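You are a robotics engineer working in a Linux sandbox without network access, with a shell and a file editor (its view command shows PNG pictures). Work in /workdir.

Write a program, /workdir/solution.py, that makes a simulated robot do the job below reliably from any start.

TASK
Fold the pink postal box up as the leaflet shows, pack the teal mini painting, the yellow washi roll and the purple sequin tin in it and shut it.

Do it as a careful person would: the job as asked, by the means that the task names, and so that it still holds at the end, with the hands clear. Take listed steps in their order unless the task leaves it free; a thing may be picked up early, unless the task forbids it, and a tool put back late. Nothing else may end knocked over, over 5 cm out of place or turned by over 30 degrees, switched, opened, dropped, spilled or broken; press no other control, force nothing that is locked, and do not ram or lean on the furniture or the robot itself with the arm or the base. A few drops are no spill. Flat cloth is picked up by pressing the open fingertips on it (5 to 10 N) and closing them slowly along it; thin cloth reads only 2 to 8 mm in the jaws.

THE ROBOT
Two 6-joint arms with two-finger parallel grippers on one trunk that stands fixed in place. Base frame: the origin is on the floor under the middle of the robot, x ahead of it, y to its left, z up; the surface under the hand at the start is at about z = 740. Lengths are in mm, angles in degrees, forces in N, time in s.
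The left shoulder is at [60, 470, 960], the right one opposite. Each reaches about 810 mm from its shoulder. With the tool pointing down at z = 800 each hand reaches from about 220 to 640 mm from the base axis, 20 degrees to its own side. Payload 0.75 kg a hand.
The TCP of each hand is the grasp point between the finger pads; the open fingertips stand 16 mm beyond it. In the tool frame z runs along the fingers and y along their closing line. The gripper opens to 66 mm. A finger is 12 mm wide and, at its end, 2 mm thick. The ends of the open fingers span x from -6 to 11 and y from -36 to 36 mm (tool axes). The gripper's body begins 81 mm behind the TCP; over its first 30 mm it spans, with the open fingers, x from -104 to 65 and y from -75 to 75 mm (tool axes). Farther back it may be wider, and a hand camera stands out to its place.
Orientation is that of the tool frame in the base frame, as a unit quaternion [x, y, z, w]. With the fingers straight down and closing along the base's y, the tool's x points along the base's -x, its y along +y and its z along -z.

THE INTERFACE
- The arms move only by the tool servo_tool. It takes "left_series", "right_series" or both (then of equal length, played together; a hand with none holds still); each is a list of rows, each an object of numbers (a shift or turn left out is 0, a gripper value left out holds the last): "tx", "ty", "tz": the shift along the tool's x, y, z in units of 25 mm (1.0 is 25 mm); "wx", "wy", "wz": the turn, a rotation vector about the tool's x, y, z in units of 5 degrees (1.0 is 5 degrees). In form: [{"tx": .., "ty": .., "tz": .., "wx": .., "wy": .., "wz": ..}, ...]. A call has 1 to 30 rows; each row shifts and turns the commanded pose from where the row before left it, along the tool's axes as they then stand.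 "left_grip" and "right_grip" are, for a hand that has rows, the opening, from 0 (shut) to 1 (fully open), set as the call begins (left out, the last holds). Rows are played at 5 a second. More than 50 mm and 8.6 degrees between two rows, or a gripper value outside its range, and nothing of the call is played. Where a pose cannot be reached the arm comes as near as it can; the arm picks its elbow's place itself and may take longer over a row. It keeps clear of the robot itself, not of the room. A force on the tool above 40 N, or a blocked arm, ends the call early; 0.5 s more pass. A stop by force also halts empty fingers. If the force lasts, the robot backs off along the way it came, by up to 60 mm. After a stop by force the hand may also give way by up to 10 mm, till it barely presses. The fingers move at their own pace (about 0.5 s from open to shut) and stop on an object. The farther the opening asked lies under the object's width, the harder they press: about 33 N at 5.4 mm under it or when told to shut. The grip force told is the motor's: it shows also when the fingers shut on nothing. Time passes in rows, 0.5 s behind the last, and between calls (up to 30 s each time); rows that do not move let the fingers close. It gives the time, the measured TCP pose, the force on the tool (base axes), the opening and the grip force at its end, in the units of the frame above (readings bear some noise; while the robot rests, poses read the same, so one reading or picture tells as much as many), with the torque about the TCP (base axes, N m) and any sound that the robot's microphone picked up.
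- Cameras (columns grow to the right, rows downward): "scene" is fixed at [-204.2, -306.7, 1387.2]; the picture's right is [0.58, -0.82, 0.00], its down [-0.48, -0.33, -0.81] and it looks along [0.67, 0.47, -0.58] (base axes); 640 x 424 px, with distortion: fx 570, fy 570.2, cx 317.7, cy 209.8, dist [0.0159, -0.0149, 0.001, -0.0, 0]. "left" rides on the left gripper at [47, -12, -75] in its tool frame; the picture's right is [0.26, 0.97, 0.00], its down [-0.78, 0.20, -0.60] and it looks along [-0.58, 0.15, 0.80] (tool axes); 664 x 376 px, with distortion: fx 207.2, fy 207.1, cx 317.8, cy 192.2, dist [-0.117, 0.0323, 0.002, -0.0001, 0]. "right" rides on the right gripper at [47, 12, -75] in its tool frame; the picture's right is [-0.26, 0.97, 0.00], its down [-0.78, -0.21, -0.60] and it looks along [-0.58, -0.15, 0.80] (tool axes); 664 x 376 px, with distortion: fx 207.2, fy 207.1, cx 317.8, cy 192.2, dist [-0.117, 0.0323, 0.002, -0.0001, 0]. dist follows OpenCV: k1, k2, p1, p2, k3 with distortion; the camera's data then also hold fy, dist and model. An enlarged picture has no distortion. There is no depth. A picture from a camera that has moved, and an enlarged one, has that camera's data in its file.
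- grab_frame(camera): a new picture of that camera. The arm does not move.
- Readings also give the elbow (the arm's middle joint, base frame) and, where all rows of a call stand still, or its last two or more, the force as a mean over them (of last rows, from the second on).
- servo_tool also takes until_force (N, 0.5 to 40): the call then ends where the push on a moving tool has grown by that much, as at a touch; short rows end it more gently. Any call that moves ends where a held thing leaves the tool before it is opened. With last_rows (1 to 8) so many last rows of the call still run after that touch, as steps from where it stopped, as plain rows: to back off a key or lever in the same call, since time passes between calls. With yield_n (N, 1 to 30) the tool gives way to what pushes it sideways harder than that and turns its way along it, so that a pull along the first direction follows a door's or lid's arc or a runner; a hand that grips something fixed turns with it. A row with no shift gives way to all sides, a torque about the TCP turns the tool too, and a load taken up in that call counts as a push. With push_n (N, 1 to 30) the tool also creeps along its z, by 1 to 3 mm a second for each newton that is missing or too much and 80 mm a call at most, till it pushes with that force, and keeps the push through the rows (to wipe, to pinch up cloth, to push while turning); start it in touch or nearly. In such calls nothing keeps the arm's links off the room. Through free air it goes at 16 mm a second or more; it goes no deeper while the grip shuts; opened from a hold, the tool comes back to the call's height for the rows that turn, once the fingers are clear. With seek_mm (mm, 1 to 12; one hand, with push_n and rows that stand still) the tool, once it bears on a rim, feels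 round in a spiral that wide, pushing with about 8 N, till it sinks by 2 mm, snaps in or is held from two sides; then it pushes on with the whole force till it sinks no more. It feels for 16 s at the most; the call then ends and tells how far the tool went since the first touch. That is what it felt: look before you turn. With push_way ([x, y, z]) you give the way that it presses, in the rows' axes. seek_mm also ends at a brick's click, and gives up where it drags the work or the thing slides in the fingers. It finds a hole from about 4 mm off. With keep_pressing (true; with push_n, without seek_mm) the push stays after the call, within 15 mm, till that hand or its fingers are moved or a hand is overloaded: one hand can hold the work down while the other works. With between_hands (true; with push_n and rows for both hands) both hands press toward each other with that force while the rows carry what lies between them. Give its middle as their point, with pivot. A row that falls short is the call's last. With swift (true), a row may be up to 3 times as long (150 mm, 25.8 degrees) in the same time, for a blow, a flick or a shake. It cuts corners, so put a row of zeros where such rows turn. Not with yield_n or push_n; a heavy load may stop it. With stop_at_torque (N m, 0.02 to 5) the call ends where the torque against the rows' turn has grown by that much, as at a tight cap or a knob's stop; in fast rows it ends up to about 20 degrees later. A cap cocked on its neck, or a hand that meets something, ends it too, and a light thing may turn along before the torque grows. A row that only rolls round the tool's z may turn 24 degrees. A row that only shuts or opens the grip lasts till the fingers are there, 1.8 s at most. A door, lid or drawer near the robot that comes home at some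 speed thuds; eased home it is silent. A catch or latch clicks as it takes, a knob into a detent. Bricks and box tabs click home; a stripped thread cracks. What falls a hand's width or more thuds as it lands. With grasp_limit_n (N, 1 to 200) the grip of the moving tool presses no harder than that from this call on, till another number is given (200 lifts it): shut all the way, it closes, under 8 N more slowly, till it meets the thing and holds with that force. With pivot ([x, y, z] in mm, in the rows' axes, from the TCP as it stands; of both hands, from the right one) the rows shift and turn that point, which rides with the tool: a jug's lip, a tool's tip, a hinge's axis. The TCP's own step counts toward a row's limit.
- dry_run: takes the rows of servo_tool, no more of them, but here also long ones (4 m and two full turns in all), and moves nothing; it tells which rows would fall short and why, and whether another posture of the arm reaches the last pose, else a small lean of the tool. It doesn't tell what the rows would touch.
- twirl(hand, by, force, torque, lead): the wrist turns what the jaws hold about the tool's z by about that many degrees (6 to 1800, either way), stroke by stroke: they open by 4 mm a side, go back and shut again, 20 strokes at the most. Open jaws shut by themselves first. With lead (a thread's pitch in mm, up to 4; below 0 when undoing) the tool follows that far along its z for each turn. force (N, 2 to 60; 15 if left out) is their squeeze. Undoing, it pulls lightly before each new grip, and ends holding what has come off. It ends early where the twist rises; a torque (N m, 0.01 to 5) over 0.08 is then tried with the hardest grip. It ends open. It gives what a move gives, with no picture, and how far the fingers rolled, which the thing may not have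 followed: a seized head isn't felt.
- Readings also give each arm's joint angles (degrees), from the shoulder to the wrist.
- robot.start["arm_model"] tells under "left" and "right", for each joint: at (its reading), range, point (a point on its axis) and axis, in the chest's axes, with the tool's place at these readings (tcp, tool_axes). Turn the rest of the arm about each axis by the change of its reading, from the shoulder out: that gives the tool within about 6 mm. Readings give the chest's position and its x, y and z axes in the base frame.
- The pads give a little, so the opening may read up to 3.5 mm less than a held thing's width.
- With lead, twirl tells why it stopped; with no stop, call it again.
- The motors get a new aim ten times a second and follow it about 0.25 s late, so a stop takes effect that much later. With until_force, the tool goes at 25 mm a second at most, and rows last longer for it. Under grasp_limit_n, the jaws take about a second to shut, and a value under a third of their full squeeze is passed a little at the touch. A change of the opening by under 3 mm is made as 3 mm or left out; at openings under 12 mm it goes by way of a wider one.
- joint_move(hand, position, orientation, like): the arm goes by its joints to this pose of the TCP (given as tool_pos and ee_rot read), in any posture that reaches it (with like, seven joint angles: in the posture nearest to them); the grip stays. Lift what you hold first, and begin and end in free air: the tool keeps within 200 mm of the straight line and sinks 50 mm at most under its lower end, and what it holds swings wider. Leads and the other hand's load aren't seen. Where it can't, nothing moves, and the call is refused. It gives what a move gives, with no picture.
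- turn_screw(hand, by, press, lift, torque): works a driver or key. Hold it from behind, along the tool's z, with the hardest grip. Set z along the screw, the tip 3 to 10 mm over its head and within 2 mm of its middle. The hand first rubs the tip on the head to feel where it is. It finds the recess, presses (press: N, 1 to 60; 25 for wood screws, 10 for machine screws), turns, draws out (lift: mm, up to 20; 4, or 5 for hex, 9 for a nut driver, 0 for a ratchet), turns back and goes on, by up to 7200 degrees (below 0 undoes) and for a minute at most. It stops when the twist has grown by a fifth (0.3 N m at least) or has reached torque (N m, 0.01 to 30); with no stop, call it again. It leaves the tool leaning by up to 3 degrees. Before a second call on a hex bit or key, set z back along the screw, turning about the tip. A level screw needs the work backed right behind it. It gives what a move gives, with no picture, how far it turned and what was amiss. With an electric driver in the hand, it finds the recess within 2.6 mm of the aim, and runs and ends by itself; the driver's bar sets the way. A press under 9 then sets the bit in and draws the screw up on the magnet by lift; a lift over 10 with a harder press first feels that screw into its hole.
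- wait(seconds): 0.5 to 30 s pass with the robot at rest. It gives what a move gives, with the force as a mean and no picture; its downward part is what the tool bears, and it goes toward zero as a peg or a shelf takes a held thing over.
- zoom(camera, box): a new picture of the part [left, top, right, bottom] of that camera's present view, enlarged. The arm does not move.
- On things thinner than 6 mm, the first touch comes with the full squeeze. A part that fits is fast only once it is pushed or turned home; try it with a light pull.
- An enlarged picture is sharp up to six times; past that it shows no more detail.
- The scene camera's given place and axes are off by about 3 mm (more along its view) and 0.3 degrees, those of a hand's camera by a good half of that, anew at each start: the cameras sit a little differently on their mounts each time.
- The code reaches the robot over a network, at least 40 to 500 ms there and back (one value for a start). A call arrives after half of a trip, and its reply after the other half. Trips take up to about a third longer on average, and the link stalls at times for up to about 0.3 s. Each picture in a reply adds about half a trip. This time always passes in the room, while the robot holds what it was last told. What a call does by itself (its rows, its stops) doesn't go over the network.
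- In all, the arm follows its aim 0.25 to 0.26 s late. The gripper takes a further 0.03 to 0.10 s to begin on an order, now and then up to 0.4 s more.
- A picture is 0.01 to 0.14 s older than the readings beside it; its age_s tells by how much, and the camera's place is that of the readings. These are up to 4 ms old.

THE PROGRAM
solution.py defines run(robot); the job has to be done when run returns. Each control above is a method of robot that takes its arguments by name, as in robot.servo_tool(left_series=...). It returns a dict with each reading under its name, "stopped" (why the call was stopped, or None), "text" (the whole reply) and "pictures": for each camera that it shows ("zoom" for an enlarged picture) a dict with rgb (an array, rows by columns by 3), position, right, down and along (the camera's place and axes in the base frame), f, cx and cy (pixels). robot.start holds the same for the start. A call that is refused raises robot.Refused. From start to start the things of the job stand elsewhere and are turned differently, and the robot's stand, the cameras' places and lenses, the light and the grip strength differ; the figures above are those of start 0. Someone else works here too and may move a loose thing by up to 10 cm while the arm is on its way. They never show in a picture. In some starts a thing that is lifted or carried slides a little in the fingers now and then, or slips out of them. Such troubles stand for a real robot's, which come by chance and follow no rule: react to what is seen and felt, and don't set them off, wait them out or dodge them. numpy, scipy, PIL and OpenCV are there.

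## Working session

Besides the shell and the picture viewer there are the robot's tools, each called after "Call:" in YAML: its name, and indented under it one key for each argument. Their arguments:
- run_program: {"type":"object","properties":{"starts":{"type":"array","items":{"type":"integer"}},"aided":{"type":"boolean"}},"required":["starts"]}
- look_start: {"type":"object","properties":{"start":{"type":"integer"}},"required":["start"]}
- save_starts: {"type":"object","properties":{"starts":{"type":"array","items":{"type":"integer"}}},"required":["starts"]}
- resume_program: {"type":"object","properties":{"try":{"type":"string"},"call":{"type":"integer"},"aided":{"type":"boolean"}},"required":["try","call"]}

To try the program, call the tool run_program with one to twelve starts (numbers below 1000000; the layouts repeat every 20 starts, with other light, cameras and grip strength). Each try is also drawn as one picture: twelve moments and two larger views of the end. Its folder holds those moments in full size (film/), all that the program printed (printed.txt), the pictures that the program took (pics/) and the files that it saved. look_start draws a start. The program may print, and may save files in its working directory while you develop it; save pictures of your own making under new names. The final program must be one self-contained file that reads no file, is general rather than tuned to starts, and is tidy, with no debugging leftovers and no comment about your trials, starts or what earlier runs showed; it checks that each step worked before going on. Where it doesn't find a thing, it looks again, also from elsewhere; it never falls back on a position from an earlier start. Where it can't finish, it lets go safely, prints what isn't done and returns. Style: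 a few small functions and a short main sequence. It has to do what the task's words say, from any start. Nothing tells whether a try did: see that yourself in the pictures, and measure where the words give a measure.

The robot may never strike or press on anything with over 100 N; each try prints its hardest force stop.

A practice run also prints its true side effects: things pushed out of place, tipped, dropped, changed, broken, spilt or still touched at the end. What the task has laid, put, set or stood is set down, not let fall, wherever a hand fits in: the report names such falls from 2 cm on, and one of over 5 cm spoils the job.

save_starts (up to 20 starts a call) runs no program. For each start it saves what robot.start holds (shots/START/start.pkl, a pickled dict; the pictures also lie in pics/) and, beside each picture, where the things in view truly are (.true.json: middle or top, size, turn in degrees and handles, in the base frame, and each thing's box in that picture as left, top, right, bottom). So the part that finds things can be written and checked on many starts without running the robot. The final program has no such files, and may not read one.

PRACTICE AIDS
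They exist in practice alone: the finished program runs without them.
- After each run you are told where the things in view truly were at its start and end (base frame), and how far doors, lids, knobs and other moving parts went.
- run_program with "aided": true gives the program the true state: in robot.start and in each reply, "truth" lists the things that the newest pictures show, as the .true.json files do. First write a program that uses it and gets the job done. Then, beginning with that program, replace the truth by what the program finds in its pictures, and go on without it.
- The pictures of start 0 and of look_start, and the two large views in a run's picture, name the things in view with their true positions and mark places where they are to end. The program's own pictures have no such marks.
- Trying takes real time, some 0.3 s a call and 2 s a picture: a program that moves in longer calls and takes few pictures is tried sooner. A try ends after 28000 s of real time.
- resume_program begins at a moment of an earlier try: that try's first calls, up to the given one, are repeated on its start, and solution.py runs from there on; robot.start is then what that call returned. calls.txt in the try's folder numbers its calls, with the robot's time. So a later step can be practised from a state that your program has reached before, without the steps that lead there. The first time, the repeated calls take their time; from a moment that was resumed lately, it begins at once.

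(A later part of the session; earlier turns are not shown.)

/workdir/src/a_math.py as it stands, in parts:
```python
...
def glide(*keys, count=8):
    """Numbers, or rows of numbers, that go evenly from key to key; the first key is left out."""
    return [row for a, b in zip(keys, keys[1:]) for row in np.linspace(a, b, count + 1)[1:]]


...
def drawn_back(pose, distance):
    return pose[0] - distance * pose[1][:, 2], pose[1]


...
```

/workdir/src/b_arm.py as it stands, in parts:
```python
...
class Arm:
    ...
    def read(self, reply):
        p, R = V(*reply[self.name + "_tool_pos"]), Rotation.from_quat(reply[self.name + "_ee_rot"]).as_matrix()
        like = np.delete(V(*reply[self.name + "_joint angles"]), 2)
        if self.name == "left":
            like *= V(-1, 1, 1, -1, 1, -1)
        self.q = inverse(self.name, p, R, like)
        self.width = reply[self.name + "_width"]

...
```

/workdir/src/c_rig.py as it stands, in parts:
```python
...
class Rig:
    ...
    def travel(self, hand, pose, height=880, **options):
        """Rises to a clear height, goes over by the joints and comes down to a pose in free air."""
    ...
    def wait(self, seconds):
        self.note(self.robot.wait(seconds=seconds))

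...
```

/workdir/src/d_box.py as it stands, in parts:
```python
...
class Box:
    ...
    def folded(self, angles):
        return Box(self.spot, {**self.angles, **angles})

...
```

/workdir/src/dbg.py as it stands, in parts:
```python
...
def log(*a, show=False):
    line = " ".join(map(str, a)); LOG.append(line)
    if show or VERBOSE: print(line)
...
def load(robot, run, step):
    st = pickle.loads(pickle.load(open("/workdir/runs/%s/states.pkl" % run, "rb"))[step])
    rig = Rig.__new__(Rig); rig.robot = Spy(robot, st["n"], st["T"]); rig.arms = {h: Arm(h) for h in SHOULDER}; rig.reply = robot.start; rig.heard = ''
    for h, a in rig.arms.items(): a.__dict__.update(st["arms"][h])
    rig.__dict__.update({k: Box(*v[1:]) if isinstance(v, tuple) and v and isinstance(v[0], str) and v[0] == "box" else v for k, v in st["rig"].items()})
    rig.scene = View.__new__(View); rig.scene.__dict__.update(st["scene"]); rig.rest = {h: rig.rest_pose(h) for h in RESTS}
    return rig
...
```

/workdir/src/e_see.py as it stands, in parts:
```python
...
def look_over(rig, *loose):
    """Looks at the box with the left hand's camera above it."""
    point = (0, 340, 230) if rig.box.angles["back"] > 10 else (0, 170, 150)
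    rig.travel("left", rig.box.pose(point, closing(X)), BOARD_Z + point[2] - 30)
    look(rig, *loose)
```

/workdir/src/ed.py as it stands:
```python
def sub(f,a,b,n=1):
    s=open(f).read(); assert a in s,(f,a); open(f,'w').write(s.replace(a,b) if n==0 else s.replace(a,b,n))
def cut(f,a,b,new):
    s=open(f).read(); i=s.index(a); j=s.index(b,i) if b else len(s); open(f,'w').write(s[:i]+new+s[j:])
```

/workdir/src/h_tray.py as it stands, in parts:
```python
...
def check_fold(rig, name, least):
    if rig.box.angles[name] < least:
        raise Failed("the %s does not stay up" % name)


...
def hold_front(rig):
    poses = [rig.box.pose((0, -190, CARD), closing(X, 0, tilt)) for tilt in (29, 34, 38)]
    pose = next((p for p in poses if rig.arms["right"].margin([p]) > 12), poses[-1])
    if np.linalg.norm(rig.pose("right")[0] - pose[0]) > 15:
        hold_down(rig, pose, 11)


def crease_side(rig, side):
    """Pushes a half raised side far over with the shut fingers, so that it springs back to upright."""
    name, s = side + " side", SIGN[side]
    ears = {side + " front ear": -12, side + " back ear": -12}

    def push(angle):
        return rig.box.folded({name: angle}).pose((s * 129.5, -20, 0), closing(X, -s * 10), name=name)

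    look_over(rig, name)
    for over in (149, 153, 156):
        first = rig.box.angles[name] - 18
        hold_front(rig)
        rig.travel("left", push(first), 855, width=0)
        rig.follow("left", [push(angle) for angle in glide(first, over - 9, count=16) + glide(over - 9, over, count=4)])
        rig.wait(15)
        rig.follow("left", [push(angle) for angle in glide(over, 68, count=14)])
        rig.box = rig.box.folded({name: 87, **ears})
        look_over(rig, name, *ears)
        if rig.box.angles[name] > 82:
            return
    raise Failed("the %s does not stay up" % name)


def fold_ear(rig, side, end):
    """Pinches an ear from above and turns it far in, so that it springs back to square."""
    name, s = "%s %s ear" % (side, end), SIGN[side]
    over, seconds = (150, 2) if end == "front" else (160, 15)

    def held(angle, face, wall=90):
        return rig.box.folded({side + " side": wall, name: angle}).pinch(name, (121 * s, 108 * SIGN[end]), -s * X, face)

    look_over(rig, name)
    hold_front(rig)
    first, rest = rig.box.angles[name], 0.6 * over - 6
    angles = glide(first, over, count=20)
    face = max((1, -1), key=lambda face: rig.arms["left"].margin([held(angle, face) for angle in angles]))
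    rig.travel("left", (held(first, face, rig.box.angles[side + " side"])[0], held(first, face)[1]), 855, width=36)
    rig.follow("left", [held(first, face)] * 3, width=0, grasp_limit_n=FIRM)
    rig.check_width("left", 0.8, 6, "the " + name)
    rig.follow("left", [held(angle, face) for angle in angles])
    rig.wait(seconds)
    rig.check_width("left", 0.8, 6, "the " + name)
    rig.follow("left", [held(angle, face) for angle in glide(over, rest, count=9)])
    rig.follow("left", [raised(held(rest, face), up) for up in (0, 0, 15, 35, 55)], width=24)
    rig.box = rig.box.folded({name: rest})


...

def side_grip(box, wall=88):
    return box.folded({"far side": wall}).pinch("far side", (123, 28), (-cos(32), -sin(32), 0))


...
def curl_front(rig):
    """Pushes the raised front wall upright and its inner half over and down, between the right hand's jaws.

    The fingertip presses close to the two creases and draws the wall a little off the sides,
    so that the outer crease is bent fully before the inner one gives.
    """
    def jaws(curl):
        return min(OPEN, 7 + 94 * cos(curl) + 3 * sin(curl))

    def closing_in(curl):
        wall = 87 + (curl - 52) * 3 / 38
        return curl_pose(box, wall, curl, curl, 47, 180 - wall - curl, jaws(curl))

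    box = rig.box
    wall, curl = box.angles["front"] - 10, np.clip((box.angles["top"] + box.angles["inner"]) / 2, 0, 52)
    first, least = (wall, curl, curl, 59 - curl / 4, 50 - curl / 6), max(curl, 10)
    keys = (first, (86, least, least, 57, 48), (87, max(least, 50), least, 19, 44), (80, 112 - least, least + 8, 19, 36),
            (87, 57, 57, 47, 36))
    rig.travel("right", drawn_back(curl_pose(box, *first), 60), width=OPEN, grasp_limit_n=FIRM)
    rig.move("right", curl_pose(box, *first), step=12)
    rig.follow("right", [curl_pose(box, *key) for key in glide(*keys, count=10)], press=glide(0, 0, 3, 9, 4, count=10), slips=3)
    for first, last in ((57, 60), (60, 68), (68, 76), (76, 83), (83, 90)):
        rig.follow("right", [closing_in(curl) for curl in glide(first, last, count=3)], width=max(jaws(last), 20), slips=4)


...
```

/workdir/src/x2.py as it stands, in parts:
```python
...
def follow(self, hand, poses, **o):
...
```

```bash
cd /workdir/src && cat > hist.py <<'EOF'
import pickle,sys,glob
names={"Sn":"left side","Sf":"right side","efn":"left front ear","eff":"right front ear","ebn":"left back ear","ebf":"right back ear","F":"front wall","T":"wall top","I":"inner wall","B":"back wall","L":"lid","fl":"lid flap","wn":"left lid wing","wf":"right lid wing"}
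for n in sys.argv[2].split(","):
  print(n)
  for pat in sys.argv[1].split(","):
    for f in sorted(glob.glob("/workdir/runs/%s*/states.pkl"%pat)):
        S={k:pickle.loads(v) for k,v in pickle.load(open(f,"rb")).items()}
        lo,hi=map(int,sys.argv[3].split("-"))
        print("  %-14s"%f.split("/")[-2]," ".join("%d:%5.1f"%(k,s["T"][names[n]]["now"]) for k,s in S.items() if lo<=k<=hi and names[n] in s["T"]))
EOF
python3 hist.py 079,080 Sn,Sf 3-11; python3 hist.py 080 efn,eff,ebn 5-11; grep -h -oE "S[nf]=1[45][0-9]" ../runs/080*/log.txt | tr '\n' ' '
```

```text
Sn
  079_start0     3: 87.3 4: 87.3 5: 87.8 6: 87.8 7: 87.8 8: 88.4 9: 85.1 10: 85.1 11: 90.9
  079_start13    3: 87.0 4: 86.9 5: 87.5 6: 87.5 7: 87.5 8: 88.0 9: 85.3 10: 85.2 11: 91.1
  079_start16    
  079_start17    3: 87.3 4: 87.3 5: 87.9 6: 87.8 7: 87.8 8: 88.4 9: 85.3 10: 85.3 11: 91.1
  079_start19    3: 87.3 4: 87.3 5: 87.9 6: 87.9 7: 87.9 8: 88.4 9: 85.4 10: 85.4 11: 90.3
  079_start2     3: 87.2 4: 87.1 5: 87.7 6: 87.7 7: 87.7 8: 88.2 9: 84.8 10: 84.8
  079_start5     3: 86.5 4: 86.5 5: 87.0 6: 87.0 7: 87.0 8: 87.5 9: 84.8 10: 84.8
  079_start9     3: 86.8 4: 86.8 5: 87.3 6: 87.3 7: 87.3 8: 87.9 9: 84.7 10: 84.7
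  080_start13    3: 86.6 4: 86.6 5: 87.1 6: 87.1 7: 87.1 8: 87.7 9: 85.2 10: 85.2 11: 91.1
  080_start16    3: 86.7 4: 86.7 5: 87.2 6: 87.2 7: 87.2 8: 87.8 9: 85.2 10: 85.2 11: 91.1
  080_start19    3: 87.2 4: 87.2 5: 87.8 6: 87.8 7: 87.7 8: 88.3 9: 85.4 10: 85.4 11: 91.0
  080_start2     3: 86.8 4: 86.8 5: 87.3 6: 87.3 7: 87.3 8: 87.8 9: 84.6 10: 84.6
  080_start9     3: 86.6 4: 86.6 5: 87.1 6: 87.1 7: 87.1 8: 87.6 9: 84.9 10: 84.9 11: 91.1
Sf
  079_start0     3: 65.2 4: 83.1 5: 83.1 6: 83.6 7: 84.0 8: 84.0 9: 84.1 10: 84.1 11: 88.7
  079_start13    3: 64.3 4: 83.9 5: 83.8 6: 84.3 7: 84.8 8: 84.7 9: 84.8 10: 84.8 11: 89.3
  079_start16    
  079_start17    3: 63.1 4: 85.2 5: 85.2 6: 85.6 7: 86.1 8: 86.1 9: 86.2 10: 86.2 11: 90.2
  079_start19    3: 63.1 4: 84.4 5: 84.4 6: 84.8 7: 85.3 8: 85.2 9: 85.3 10: 85.3 11: 88.7
  079_start2     3: 64.8 4: 83.6 5: 83.6 6: 84.0 7: 84.5 8: 84.5 9: 84.5 10: 84.5
  079_start5     3: 64.9 4: 82.8 5: 82.7 6: 83.2 7: 83.6 8: 83.6 9: 83.7 10: 83.7
  079_start9     3: 62.6 4: 84.8 5: 84.8 6: 85.3 7: 85.7 8: 85.7 9: 85.8 10: 85.8
  080_start13    3: 64.3 4: 84.2 5: 84.2 6: 84.6 7: 85.1 8: 85.0 9: 85.1 10: 85.1 11: 88.7
  080_start16    3: 63.6 4: 84.2 5: 84.1 6: 84.6 7: 85.0 8: 85.0 9: 85.1 10: 85.1 11: 88.9
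  080_start19    3: 64.3 4: 84.8 5: 84.8 6: 85.3 7: 85.7 8: 85.7 9: 85.8 10: 85.8 11: 88.7
  080_start2     3: 64.5 4: 83.0 5: 83.0 6: 83.5 7: 83.9 8: 83.9 9: 84.0 10: 84.0
  080_start9     3: 62.6 4: 83.7 5: 83.7 6: 84.1 7: 84.6 8: 84.5 9: 84.6 10: 84.6 11: 89.4
efn
  080_start13    5: 83.9 6: 83.9 7: 83.9 8: 83.9 9: 84.5 10: 84.1 11: 89.6
  080_start16    5: 83.9 6: 83.9 7: 83.9 8: 83.9 9: 83.9 10: 83.4 11: 89.6
  080_start19    5: 83.9 6: 83.9 7: 83.9 8: 83.8 9: 83.9 10: 83.4 11: 89.6
  080_start2     5: 83.2 6: 83.2 7: 83.2 8: 83.2 9: 83.4 10: 82.9
  080_start9     5: 83.7 6: 83.7 7: 83.7 8: 83.7 9: 83.8 10: 83.7 11: 89.6
eff
  080_start13    5: -1.1 6: 83.6 7: 83.6 8: 83.6 9: 84.7 10: 84.6 11: 89.6
  080_start16    5: -1.2 6: 84.4 7: 84.3 8: 84.3 9: 84.3 10: 84.3 11: 89.6
  080_start19    5: -1.1 6: 83.9 7: 83.9 8: 83.9 9: 84.0 10: 83.9 11: 89.7
  080_start2     5: -1.2 6: 83.0 7: 83.0 8: 82.9 9: 84.0 10: 84.0
  080_start9     5: -1.1 6: 83.7 7: 83.7 8: 83.7 9: 83.7 10: 83.7 11: 89.6
ebn
  080_start13    5: -8.7 6: -8.7 7: -8.7 8: 90.1 9: 90.1 10: 90.1 11: 90.1
  080_start16    5: -9.0 6: -9.0 7: -9.0 8: 90.7 9: 90.7 10: 90.7 11: 90.7
  080_start19    5:-10.3 6:-10.3 7:-10.3 8: 89.9 9: 89.9 10: 89.9 11: 89.9
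  080_start2     5: -9.2 6: -9.2 7: -9.2 8: 90.4 9: 90.4 10: 90.4
  080_start9     5: -8.6 6: -8.6 7: -8.6 8: 89.7 9: 89.7 10: 89.7 11: 89.7
Sn=142 Sn=145 Sf=140 Sn=142 Sn=146 Sf=140 Sf=141 Sn=143 Sn=146 Sf=141 Sn=143 Sn=146 Sn=142 Sn=145 Sf=140 
```

```bash
cd /workdir/src && cat > /tmp/e1.py <<'EOF'
exec(open('ed.py').read())
cut('h_tray.py','    keys = (first,','    rig.travel("right", drawn_back(curl','''    keys = (first, (86, least, least, 57, 48), (88, max(least, 50), least, 18, 44), (89, 108 - least, least + 14, 18, 36),
            (88, 57, 57, 47, 36))
''')
sub('h_tray.py',", press=glide(0, 0, 3, 9, 4, count=10)","")
sub('h_tray.py'," and draws the wall a little off the sides,\n    so that the outer crease is",", so that the outer one is")
cut('h_tray.py','''    for over in (149, 153, 156):''','def fold_ear','''    over = 154.5 + 2 * s
    for _ in range(3):
        first = rig.box.angles[name] - 18
        hold_front(rig)
        rig.travel("left", push(first), 855, width=0)
        rig.follow("left", [push(angle) for angle in glide(first, over - 9, count=16) + glide(over - 9, over, count=4)])
        rig.wait(15)
        rig.follow("left", [push(angle) for angle in glide(over, 68, count=14)])
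        rig.box = rig.box.folded({name: 89, **ears})
        look_over(rig, name, *ears)
        if rig.box.angles[name] > 86.5:
            return
        over = min(162, over + (89 - rig.box.angles[name]))
    check_fold(rig, name, 83)


''')
sub('h_tray.py','over, seconds = (150, 2) if end == "front" else (160, 15)','over, seconds = (158, 2) if end == "front" else (160, 15)')
sub('h_tray.py','def side_grip(box, wall=88)','def side_grip(box, wall=89)')
EOF
python3 /tmp/e1.py; grep -h -E "LOOK.*S[nf]=8" ../runs/080*/log.txt | grep -oE "S[nf]=8[0-9]\([-+0-9]*\)" | tr '\n' ' '; echo; for r in 078_start1 077_start8; do grep -A32 -E "^STEP [0-9]+ shut_lid" ../runs/$r/log.txt | grep -vE "look_over:|let_go" | sed -E 's/ (painting|roll|tin)=[^ ]*//g' | cut -c1-170; done; python3 hist.py 077,078,080 B,L,fl,wn,wf 15-19
```

```text
Sn=87(+0) Sf=84(-0) Sn=86(-6) Sn=86(-5) Sn=85(-6) Sn=84(-7) Sn=84(-7) Sn=85(-6) Sn=86(-5) Sn=85(-6) Sn=86(-5) Sn=86(-5) Sn=85(-6) Sn=87(+0) Sf=84(-0) Sn=87(+0) Sf=85(+0) Sn=87(+0) Sf=84(+1) Sn=87(+0) Sf=84(-0) 
STEP 17 shut_lid call 407 clock 949.5
[411]   LOOK [402.4 222.1  -0.3] err [ 1.   0.3 -0.1] B=15(-1) L=1(+1) fl=71(+0) eff=84(-6)
[412] shut_lid:1211 R w59.8 f-9,-11,3 | 
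[413] shut_lid:1211 R w59.8 f-11,-17,6 | 
[414] shut_lid:1211 R w59.8 f4,3,15 | 
[415] raise_lid:1201 L w0.0 f-5,-3,6 | 
[416] push_lid:1188 L w0.0 f0,4,5 e-1,4,-0 | ebn=90 T=89 I=90 B=88
[417] raise_lid:1204 | 
[418] push_lid:1188 L w0.0 f-0,3,-7 e1,4,-0 | box=402,216,755,0,5 T=94 I=86 B=90 L=40
[419] push_lid:1188 L w66.0 f-8,9,0 | L=44
[420] push_lid:1188 L w60.2 f-8,8,1 e1,-1,3 | box=402,215,753,0,3 fl=94
[421] push_lid:1188 L w51.9 f-10,8,7 e-1,-1,5 | box=402,214,751,0,1 B=88 L=69 fl=115
[422] shut_lid:1216 R w59.8 f13,13,-8 e-0,-1,-4 | box=402,211,749,0,0 fl=113
[423] push_lid:1188 L w66.0 f-8,6,5 | L=91 fl=89
[424] shut_lid:1219 R w59.8 f1,1,-8 | 
[425] shut_lid:1219 R w59.8 f1,1,-8 e1,-0,3 | 
[429]   LOOK [400.2 212.9  -0.5] err [-1.3 -1.5  0. ] T=76(-18) I=98(+13) L=90(-2) eff=84(-6)
DONE
STEP 17 shut_lid call 436 clock 979.8
[440]   LOOK [400.5 220.   -0.4] err [-0.7 -1.4 -0.2] T=77(-7) B=8(+0) L=14(-0) fl=64(+0) eff=84(-5)
[441] shut_lid:1541 R w60.0 f-9,-11,3 | efn=90 F=90 I=96
[442] shut_lid:1541 R w60.0 f-11,-16,6 | eff=90
[443] shut_lid:1541 R w60.0 f2,2,14 | 
[444] shut_lid:1542 L w0.0 f-8,-5,7 | 
[445] push:1538 L w0.0 f9,6,-8 | B=25 L=27
[446] push:1538 L w0.0 f4,4,4 | ebn=88 B=53
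[447] push:1538 L w0.0 f2,5,5 e0,4,-3 | ebn=90 ebf=90 B=90 L=23
[449] shut_lid:1545 | 
[450] push:1538 L w0.0 f11,7,-9 e2,5,-2 | L=30
[451] push:1538 L w0.0 f-3,3,-7 | L=44
[452] push:1538 L w0.0 f-2,3,-8 | 
[453] push:1538 L w0.0 f-2,4,-8 | L=47
[455] push:1538 L w65.7 f-2,3,-8 | 
[456] push:1538 L w65.7 f-9,9,-1 | L=50
[457] push:1538 L w59.9 f-11,10,-0 | L=53 fl=78
[458] push:1538 L w52.1 f10,-12,0 | B=85 L=62 fl=110
[460] push:1538 L w52.4 f-10,9,4 | B=90 L=71 fl=103
[461] shut_lid:1555 R w60.0 f12,12,-9 e1,-1,-6 | 
[462] push:1538 L w65.9 f12,-7,-3 | L=75 fl=101
[463] push:1538 L w65.9 f-10,8,8 | L=93 fl=87
[464] shut_lid:1559 R w60.0 f1,2,-8 | 
[465] shut_lid:1559 R w60.0 f3,3,-8 e1,-0,3 | 
[469]   LOOK [401.1 223.1  -0.1] err [ 0.1  0.7 -0.1] T=76(-8) L=93(+0) eff=84(-5)
DONE
B
  077_start8     17:  7.8
  078_start0     
  078_start1     15: 16.1 16: 16.1 17: 16.1
  078_start17    15: 17.1 16: 17.1 17: 17.1
  078_start19    15: 16.3 16: 16.3 17: 16.3
  078_start2     
  078_start5     
  080_start13    15: 14.9 16: 14.4 17: 14.4 18: 14.3 19: 14.2
  080_start16    15: 18.7 16: 17.1 17: 17.2 18: 17.2 19: 17.1
  080_start19    15: 18.8 16: 17.1 17: 17.1 18: 17.1
  080_start2     
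  080_start9     15: 17.9 16: 17.6 17: 15.0 18: 15.0 19: 15.0
L
  077_start8     17: 14.2
  078_start0     
  078_start1     15: -0.5 16: -0.5 17: -0.5
  078_start17    15: -0.4 16: -0.4 17: -0.4
  078_start19    15: -0.4 16: -0.4 17: -0.4
  078_start2     
  078_start5     
  080_start13    15: -0.6 16: -0.6 17: -0.6 18: -0.6 19: -0.7
  080_start16    15: -0.2 16: -0.3 17: -0.4 18: -0.4 19: -0.5
  080_start19    15: -0.3 16: -0.3 17: -0.4 18: -0.4
  080_start2     
  080_start9     15: -0.5 16: -0.4 17: -2.0 18: -2.0 19: -2.0
fl
  077_start8     17: 64.4
  078_start0     
  078_start1     15: 70.8 16: 70.8 17: 70.8
  078_start17    15: 70.6 16: 70.6 17: 70.6
  078_start19    15: 71.0 16: 71.0 17: 71.0
  078_start2     
  078_start5     
  080_start13    15: 72.8 16: 72.8 17: 72.8 18: 72.8 19: 72.8
  080_start16    15: 70.0 16: 70.0 17: 70.0 18: 70.0 19: 70.0
  080_start19    15: 71.1 16: 71.1 17: 71.0 18: 71.0
  080_start2     
  080_start9     15: 71.2 16: 71.2 17: 70.6 18: 70.6 19: 70.6
wn
  077_start8     17: 91.6
  078_start0     
  078_start1     15: 91.5 16: 91.5 17: 91.5
  078_start17    15: 91.1 16: 91.1 17: 91.1
  078_start19    15: 91.0 16: 91.0 17: 91.0
  078_start2     
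  078_start5     
  080_start13    15: 91.5 16: 91.5 17: 91.5 18: 91.5 19: 91.5
  080_start16    15: 91.2 16: 91.2 17: 91.2 18: 91.2 19: 91.2
  080_start19    15: 90.6 16: 90.6 17: 90.6 18: 90.6
  080_start2     
  080_start9     15: 91.0 16: 91.0 17: 91.0 18: 91.0 19: 91.0
wf
  077_start8     17: 91.3
  078_start0     
  078_start1     15: 92.3 16: 92.3 17: 92.3
  078_start17    15: 91.6 16: 91.6 17: 91.6
  078_start19    15: 91.8 16: 91.8 17: 91.8
  078_start2     
  078_start5     
  080_start13    15: 91.8 16: 91.8 17: 91.8 18: 91.8 19: 91.8
  080_start16    15: 91.9 16: 91.5 17: 91.5 18: 91.5 19: 91.5
  080_start19    15: 90.8 16: 90.7 17: 90.7 18: 90.7
  080_start2     
  080_start9     15: 91.8 16: 91.8 17: 91.8 18: 91.8 19: 91.8
```

View /workdir/runs/080_start16/sheet.png

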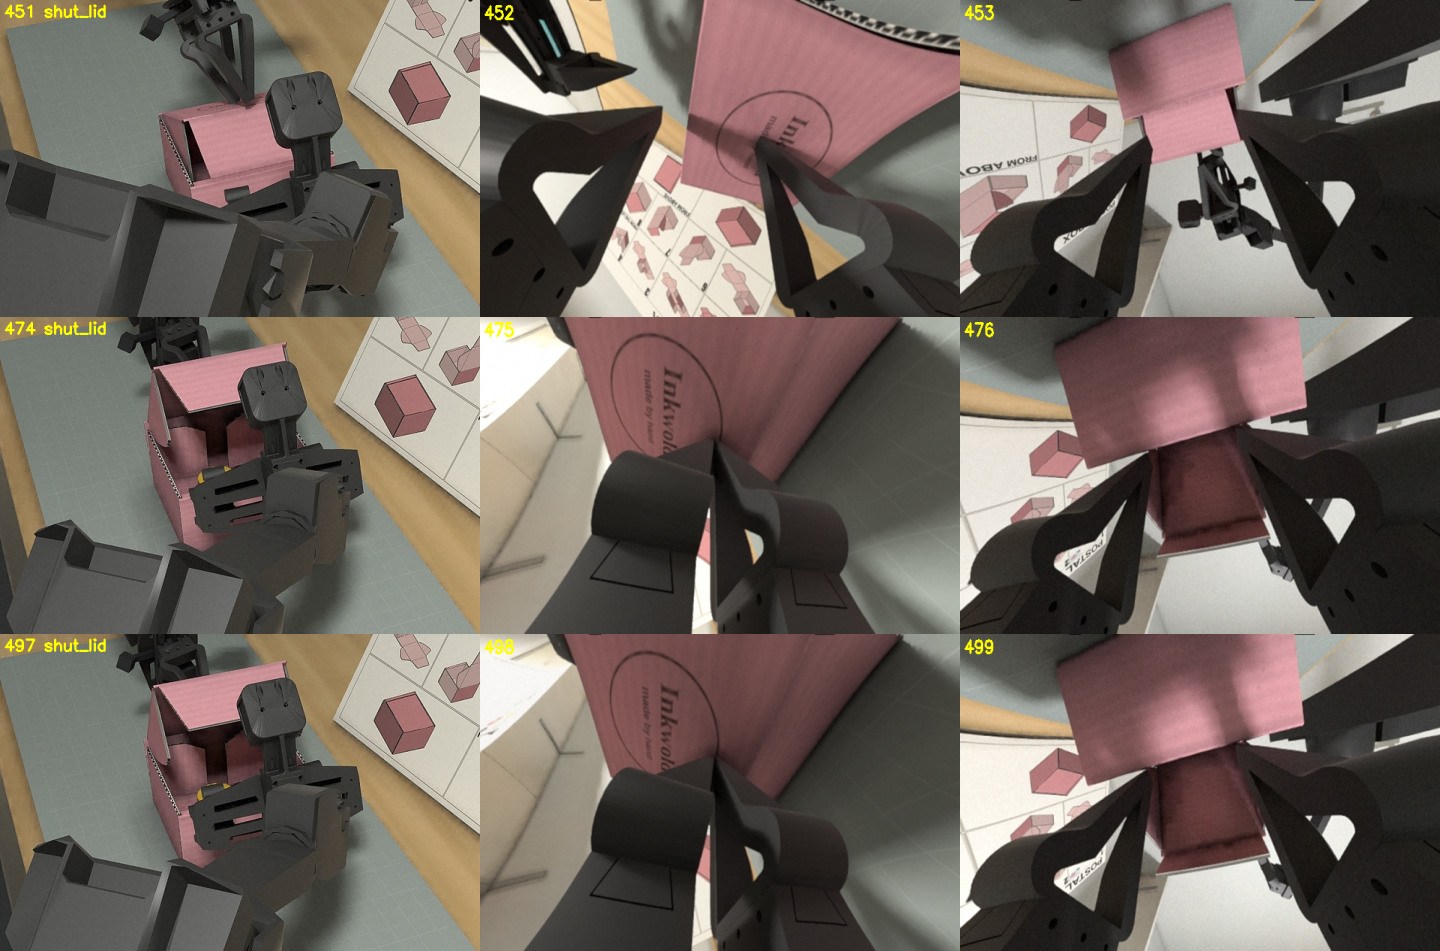

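```bash
cd /workdir/src; for r in 080_start13 080_start19; do ALL=1 NOITEM=1 ./lg $r 1 100 | grep -E "raise_side|LOOK|FAILED"; echo; done; ALL=1 ./lg 080_start19 18 16
```

```text
[45]   LOOK [400.5 233.1   0.7] err [0.1 0.4 0. ] Sn=-0(-0)
[58]   LOOK [410.7 234.    0.9] err [0.3 0.1 0.1] Sn=25(-0)
[59] raise_side:916 L w65.9 f4,-2,5 e1,-3,1
[60] raise_side:917 L w52.6 f-1,-3,9 | B=0
[61] raise_side:918 L w48.0 f0,1,5 e-35,-4,-35 | box=416,236,749,1,0 Sn=27 STOP 2 force
FAILED [61] step 1 start_sides:1479/start_side:938/raise_side:918 STOP 2 force
[73]   LOOK [412.7 234.    1.4] err [0.3 0.2 0.1] Sn=25(-0)
[74] raise_side:916 L w65.9 f4,-3,5
[75] raise_side:917 L w52.6 f2,-2,9
[76] raise_side:918 L w2.0 f-6,3,-4 e1,-1,4 | box=419,238,756,1,4 Sn=85 Sf=3
[77] raise_side:919 L w2.0 f-5,3,-6 e1,-1,4
[78] raise_side:923 L w2.0 f12,-7,-4 | box=407,244,754,0,3
[79] raise_side:924 L w2.0 f10,-8,-5 | box=402,247,754,1,2 Sn=76
[80] raise_side:925 L w29.6 f-1,1,-9 | box=402,247,750,1,0 Sn=63
[84]   LOOK [398.7 244.9   0.9] err [0.4 0.  0.1] Sf=1(+0)
[97]   LOOK [386.4 245.5   1.5] err [ 0.1 -0.   0.1] Sf=26(+0)
[98] raise_side:916 L w65.9 f4,-2,4
[99] raise_side:917 L w51.5 f-11,5,7 | box=392,247,749,1,0 B=0
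[100] raise_side:918 L w2.0 f15,-6,-4 | box=389,248,750,2,0 Sf=89
[101] raise_side:919 L w2.0 f15,-7,-3
[102] raise_side:923 L w2.0 f-15,8,2 | box=401,243,750,0,0
[103] raise_side:924 L w2.0 f-15,6,2 | box=403,244,750,0,0 Sf=78
[104] raise_side:925 L w29.6 f-3,1,-8 e-1,1,-4 | Sf=64

[43]   LOOK [368.7 294.2   0. ] err [0.3 0.1 0. ] Sf=-0(-0)
[57]   LOOK [346.8 297.8   0.1] err [0.9 0.2 0.2] Sf=16(-0)
[58] raise_side:916 L w66.0 f1,1,4
[59] raise_side:917 L w50.2 f-7,4,11 | box=350,296,749,0,0
[60] raise_side:918 L w3.1 f8,-0,11 e5,1,10 | box=346,296,749,0,0 Sf=83
[61] raise_side:919 L w2.8 f7,0,10 e4,1,10
[62] raise_side:923 L w7.1 f-16,10,13 e-1,4,5 | box=376,275,749,-2,0 Sf=66
[63] raise_side:924 L w1.9 f2,1,3 e-27,2,14 | box=425,269,760,2,6 Sn=3 Sf=130 STOP 12 force
FAILED [63] step 1 start_sides:1479/start_side:938/raise_side:924 STOP 12 force
[75]   LOOK [413.6 270.1   2.1] err [ 0.2 -0.1  0.1] Sf=66(-0)
[79]   LOOK [413.7 270.1   2.1] err [ 0.2 -0.1  0.1] Sn=1(-0)
[92]   LOOK [434.2 272.4   2.4] err [0.3 0.4 0.2] Sn=24(+0)
[93] raise_side:916 L w66.0 f2,-2,6
[94] raise_side:917 L w52.7 f-0,1,8
[95] raise_side:918 L w1.9 f-5,1,-4 | box=436,272,758,2,6 Sn=83
[96] raise_side:919 L w1.9 f-4,1,-5
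[97] raise_side:923 L w1.9 f11,-6,-6 | box=403,273,756,1,4 Sn=85
[98] raise_side:924 L w1.9 f9,-6,-7 | box=398,274,755,1,4 Sn=75
[99] raise_side:925 L w29.8 f1,0,-9 | box=398,274,750,1,0 Sn=63

STEP 18 pack purple sequin tin call 425 clock 953.8
[429]   LOOK [366.3 218.3  -0.1] err [-1.1 -0.3 -0.2] B=17(-0) eff=83(-7)
[430]   SPOT tin [583. 122.] err [4.  0.1]
[431] measure_thing:1345 L w66.0 f2,-1,5 e-0,-1,6
[432]   THING purple sequin tin [590.  118.3 739.8 138.9] err [ 11.   -3.6 -19.2] 24
FAILED [432] step 18 purple sequin tin pack:1439/aim_at:1369/best_grasp:1361 the purple sequin tin cannot be grasped where it lies
[442]   LOOK [366.2 218.4  -0.1] err [-1.2 -0.3 -0.3] B=17(-0) eff=83(-7)
[443]   SPOT tin [580. 122.] err [1.  0.1]
[444] measure_thing:1345 L w66.0 f2,-0,5 e0,-1,7
[445]   THING purple sequin tin [590.7 118.  740.1   9. ] err [ 11.7  -3.9 -18.9] 74
FAILED [445] step 18 purple sequin tin pack:1439/aim_at:1369/best_grasp:1361 the purple sequin tin cannot be grasped where it lies
[455]   LOOK [366.4 218.7  -0.2] err [-1.1  0.1 -0.4] B=17(-0) eff=83(-7)
[456]   SPOT tin [580. 122.] err [1.  0.1]
[457] measure_thing:1345 L w66.0 f2,-1,6 e1,-0,7
[458]   THING purple sequin tin [590.6 118.2 739.7  68.9] err [ 11.6  -3.7 -19.3] -46
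FAILED [458] step 18 purple sequin tin pack:1439/aim_at:1369/best_grasp:1361 the purple sequin tin cannot be grasped where it lies
```

View /workdir/runs/080_start19/sheet.png

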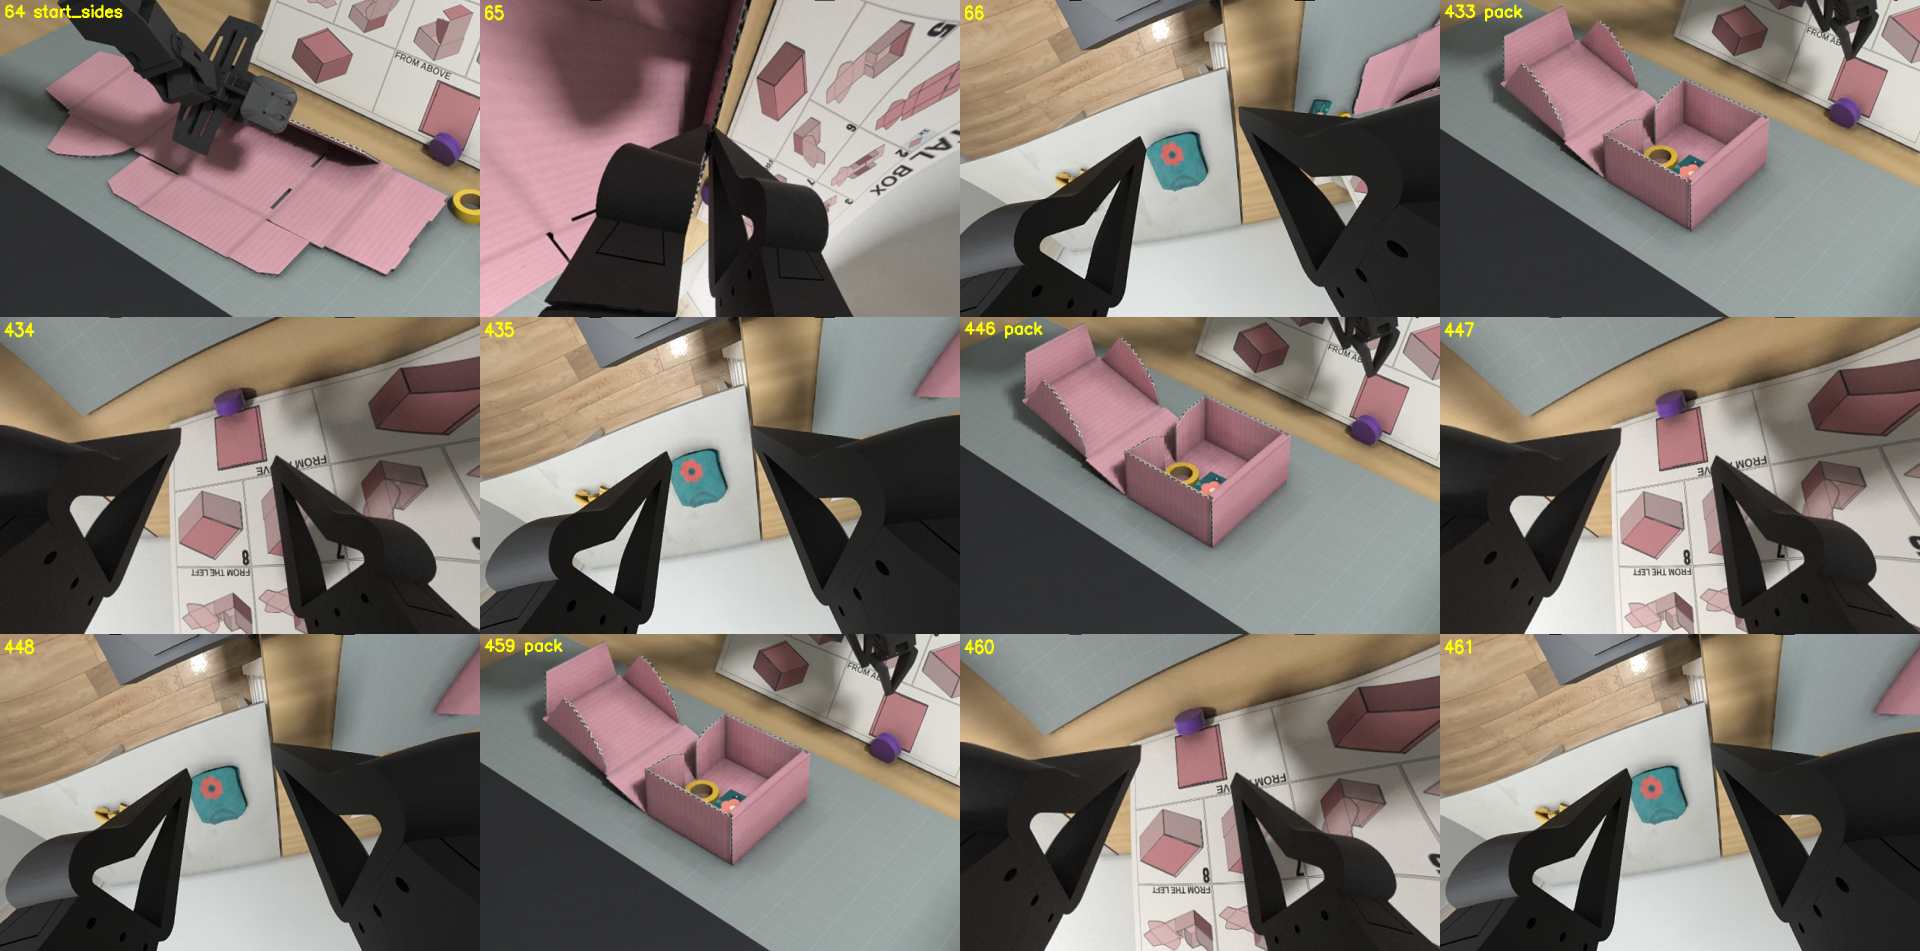

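```bash
cd /workdir/src; grep -E "tin=" ../runs/080_start19/log.txt | head -4 | cut -c1-200; grep -E "tin=" ../runs/079_start19/log.txt | head -3 | cut -c1-200; cat > moved.py <<'EOF'
import glob,re,sys,numpy as np
for f in sorted(glob.glob("/workdir/runs/*/log.txt")):
    if f.split("/")[-2] < sys.argv[1]: continue
    last={}
    for l in open(f):
        for n,v in re.findall(r" (painting|roll|tin)=([-0-9,]+)",l):
            v=np.array(v.split(","),float)
            fn=l.split()[1].split(":")[0]
            if n in last and np.linalg.norm(v[:2]-last[n][:2])>12 and fn not in("carry","push_aside"): print(f.split("/")[-2],l.split()[0],fn,n,last[n],v,"%.0f"%np.linalg.norm(v[:2]-last[n][:2]))
            last[n]=v
EOF
python3 moved.py 070; python3 - <<'EOF'
import json,glob
for s in (19,0,2,17):
    f=sorted(glob.glob("/workdir/shots/%d/**/*scene*.true.json"%s,recursive=True))[0]
    t=json.load(open(f)); t=t if isinstance(t,list) else t["things"]
    for x in t:
        if not x["name"].startswith("pink postal box "): print(s,{k:x[k] for k in x if k in("name","centre","size","yaw","tilt","top")})
EOF
```

```text
[1] find_box:742 | box=370,293,749,0,0 efn=-0 eff=-0 ebn=0 F=-0 T=0 I=0 B=-0 L=-0 fl=-0 wn=0 wf=0 painting=474,-48,756,-106,0 roll=512,37,756,109,0 tin=481,103,756,-151,0
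[63] raise_side:924 L w1.9 f2,1,3 e-27,2,14 | box=425,269,760,2,6 Sn=3 Sf=130 tin=580,108,766,-128,67 stopped in row 12 (left hand): the force on the tool passed its limit 
[67] let_go:1460 L w23.9 f2,-1,3 e-28,3,14 | box=415,269,750,2,0 Sn=1 Sf=66 tin=581,121,759,115,86
[1] find_box:727 | box=370,293,749,0,0 efn=-0 eff=-0 ebn=0 F=-0 T=0 I=0 B=-0 L=-0 fl=-0 wn=0 wf=0 painting=474,-48,756,-106,0 roll=512,37,756,109,0 tin=481,103,756,-151,0
[62] raise_side:909 L w1.9 f-11,4,4 e3,0,4 | box=406,272,750,-1,0 Sf=80 tin=498,104,756,-146,0
[73] lift_side:885 L w63.5 f-12,3,8 | box=419,273,750,-1,1 Sn=52 ebn=-3 tin=502,104,756,-144,0
074_start2 [62] raise_side roll [578.  19. 756. -15.   0.] [598.  17. 756. -18.   0.] 20
075_start2 [26] calibrate tin [ 459.  -77.  756. -126.    0.] [ 370.  -84.  756. -132.    0.] 89
076_start8 [458] let_go tin [ 439.  217.  768. -122.    8.] [ 439.  196.  759. -124.    0.] 21
078_start0 [199] raise_front painting [411. -80. 756.  -3.   0.] [ 416. -171.  756.   -5.    0.] 91
078_start0 [199] raise_front tin [ 381. -186.  752.   -7.   14.] [ 371. -213.  748.  -35.    0.] 29
078_start0 [233] raise_front painting [ 416. -173.  755.   -4.   12.] [ 418. -189.  753.   -5.    8.] 16
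078_start17 [400] push_lid painting [339. 204. 759. -90.   0.] [341. 186. 759. -97.   0.] 18
078_start17 [400] push_lid roll [355. 254. 759.  46.   1.] [357. 230. 759.  59.   0.] 24
078_start17 [423] push_lid painting [340. 182. 759. -98.   0.] [ 345.  138.  759. -100.    0.] 44
078_start17 [423] push_lid roll [356. 226. 759.  59.   0.] [363. 184. 759.  62.   0.] 43
078_start17 [423] push_lid tin [401. 210. 759. -15.   0.] [407. 166. 759. -16.   0.] 44
078_start19 [78] let_go tin [ 496.  103.  756. -150.    0.] [ 508.  101.  756. -140.    0.] 12
079_start17 [463] shut_lid painting [336. 198. 759. -92.   0.] [335. 181. 759. -91.   0.] 17
079_start17 [463] shut_lid roll [350. 252. 759.  44.   0.] [348. 236. 759.  44.   0.] 16
079_start17 [469] push_lid painting [335. 181. 759. -91.   0.] [337. 161. 759. -96.   0.] 20
079_start17 [469] push_lid roll [348. 236. 759.  44.   0.] [351. 206. 759.  53.   0.] 30
079_start17 [469] push_lid tin [393. 208. 759. -11.   0.] [396. 191. 759. -12.   0.] 17
079_start17 [494] push_lid painting [336. 155. 759. -95.   0.] [339. 141. 759. -97.   0.] 14
079_start17 [494] push_lid roll [350. 200. 759.  52.   0.] [354. 187. 759.  54.   0.] 14
079_start17 [494] push_lid tin [395. 182. 759. -13.   0.] [399. 170. 759. -14.   0.] 13
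079_start19 [62] raise_side tin [ 481.  103.  756. -151.    0.] [ 498.  104.  756. -146.    0.] 17
079_start19 [83] raise_side tin [ 513.  104.  756. -138.    0.] [ 529.  105.  755. -135.   26.] 16
080_start13 [76] raise_side roll [510.  60. 756.   2.   0.] [522.  61. 756.   0.   0.] 12
080_start13 [227] curl_front tin [ 458. -110.  756.   47.    0.] [400. -94. 756.  50.   0.] 60
080_start16 [450] push_lid painting [384. 207. 759.  90.   0.] [395. 193. 759.  90.   0.] 18
080_start16 [450] push_lid roll [396. 258. 759. 113.   0.] [406. 245. 759. 113.   0.] 16
080_start16 [450] push_lid tin [ 439.  229.  759. -114.    0.] [ 451.  215.  759. -113.    0.] 18
080_start19 [63] raise_side tin [ 481.  103.  756. -151.    0.] [ 580.  108.  766. -128.   67.] 99
080_start19 [67] let_go tin [ 580.  108.  766. -128.   67.] [581. 121. 759. 115.  86.] 13
19 {'name': 'pink postal box', 'centre': [370.0, 293.0, 749.0], 'size': [143.0, 133.0, 3.0], 'yaw': 0.0, 'tilt': 0}
19 {'name': 'teal mini painting', 'centre': [474.0, -48.0, 756.0], 'size': [50.0, 70.0, 16.0], 'yaw': -106.0, 'tilt': 0}
19 {'name': 'yellow washi roll', 'centre': [512.0, 37.0, 756.0], 'size': [42.0, 42.0, 16.0], 'yaw': 109.0, 'tilt': 0}
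19 {'name': 'purple sequin tin', 'centre': [481.0, 103.0, 756.0], 'size': [39.0, 39.0, 16.0], 'yaw': -151.0, 'tilt': 0}
19 {'name': 'parcel project board', 'centre': [355.0, 300.0, 744.0], 'size': [840.0, 340.0, 8.0], 'yaw': -90.0, 'tilt': 0}
0 {'name': 'pink postal box', 'centre': [420.0, 243.0, 749.0], 'size': [143.0, 133.0, 3.0], 'yaw': 0.0, 'tilt': 0}
0 {'name': 'teal mini painting', 'centre': [411.0, -80.0, 756.0], 'size': [50.0, 70.0, 16.0], 'yaw': -3.0, 'tilt': 0}
0 {'name': 'yellow washi roll', 'centre': [310.0, -14.0, 756.0], 'size': [42.0, 42.0, 16.0], 'yaw': -49.0, 'tilt': 0}
0 {'name': 'purple sequin tin', 'centre': [381.0, -186.0, 752.0], 'size': [39.0, 39.0, 16.0], 'yaw': -7.0, 'tilt': 14}
0 {'name': 'parcel project board', 'centre': [405.0, 250.0, 744.0], 'size': [840.0, 340.0, 8.0], 'yaw': -90.0, 'tilt': 0}
2 {'name': 'pink postal box', 'centre': [464.0, 196.0, 749.0], 'size': [143.0, 133.0, 3.0], 'yaw': 0.0, 'tilt': 0}
2 {'name': 'teal mini painting', 'centre': [567.0, -118.0, 756.0], 'size': [50.0, 70.0, 16.0], 'yaw': -128.0, 'tilt': 0}
2 {'name': 'yellow washi roll', 'centre': [578.0, 19.0, 756.0], 'size': [42.0, 42.0, 16.0], 'yaw': -15.0, 'tilt': 0}
2 {'name': 'purple sequin tin', 'centre': [459.0, -77.0, 756.0], 'size': [39.0, 39.0, 16.0], 'yaw': -126.0, 'tilt': 0}
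2 {'name': 'parcel project board', 'centre': [449.0, 203.0, 744.0], 'size': [840.0, 340.0, 8.0], 'yaw': -90.0, 'tilt': 0}
17 {'name': 'pink postal box', 'centre': [350.0, 184.0, 749.0], 'size': [143.0, 133.0, 3.0], 'yaw': 0.0, 'tilt': 0}
17 {'name': 'teal mini painting', 'centre': [435.0, -219.0, 756.0], 'size': [50.0, 70.0, 16.0], 'yaw': -100.0, 'tilt': 0}
17 {'name': 'yellow washi roll', 'centre': [511.0, -120.0, 753.0], 'size': [42.0, 42.0, 16.0], 'yaw': -16.0, 'tilt': 17}
17 {'name': 'purple sequin tin', 'centre': [309.0, -106.0, 756.0], 'size': [39.0, 39.0, 16.0], 'yaw': -25.0, 'tilt': 0}
17 {'name': 'parcel project board', 'centre': [335.0, 190.0, 744.0], 'size': [840.0, 340.0, 8.0], 'yaw': -90.0, 'tilt': 0}
```

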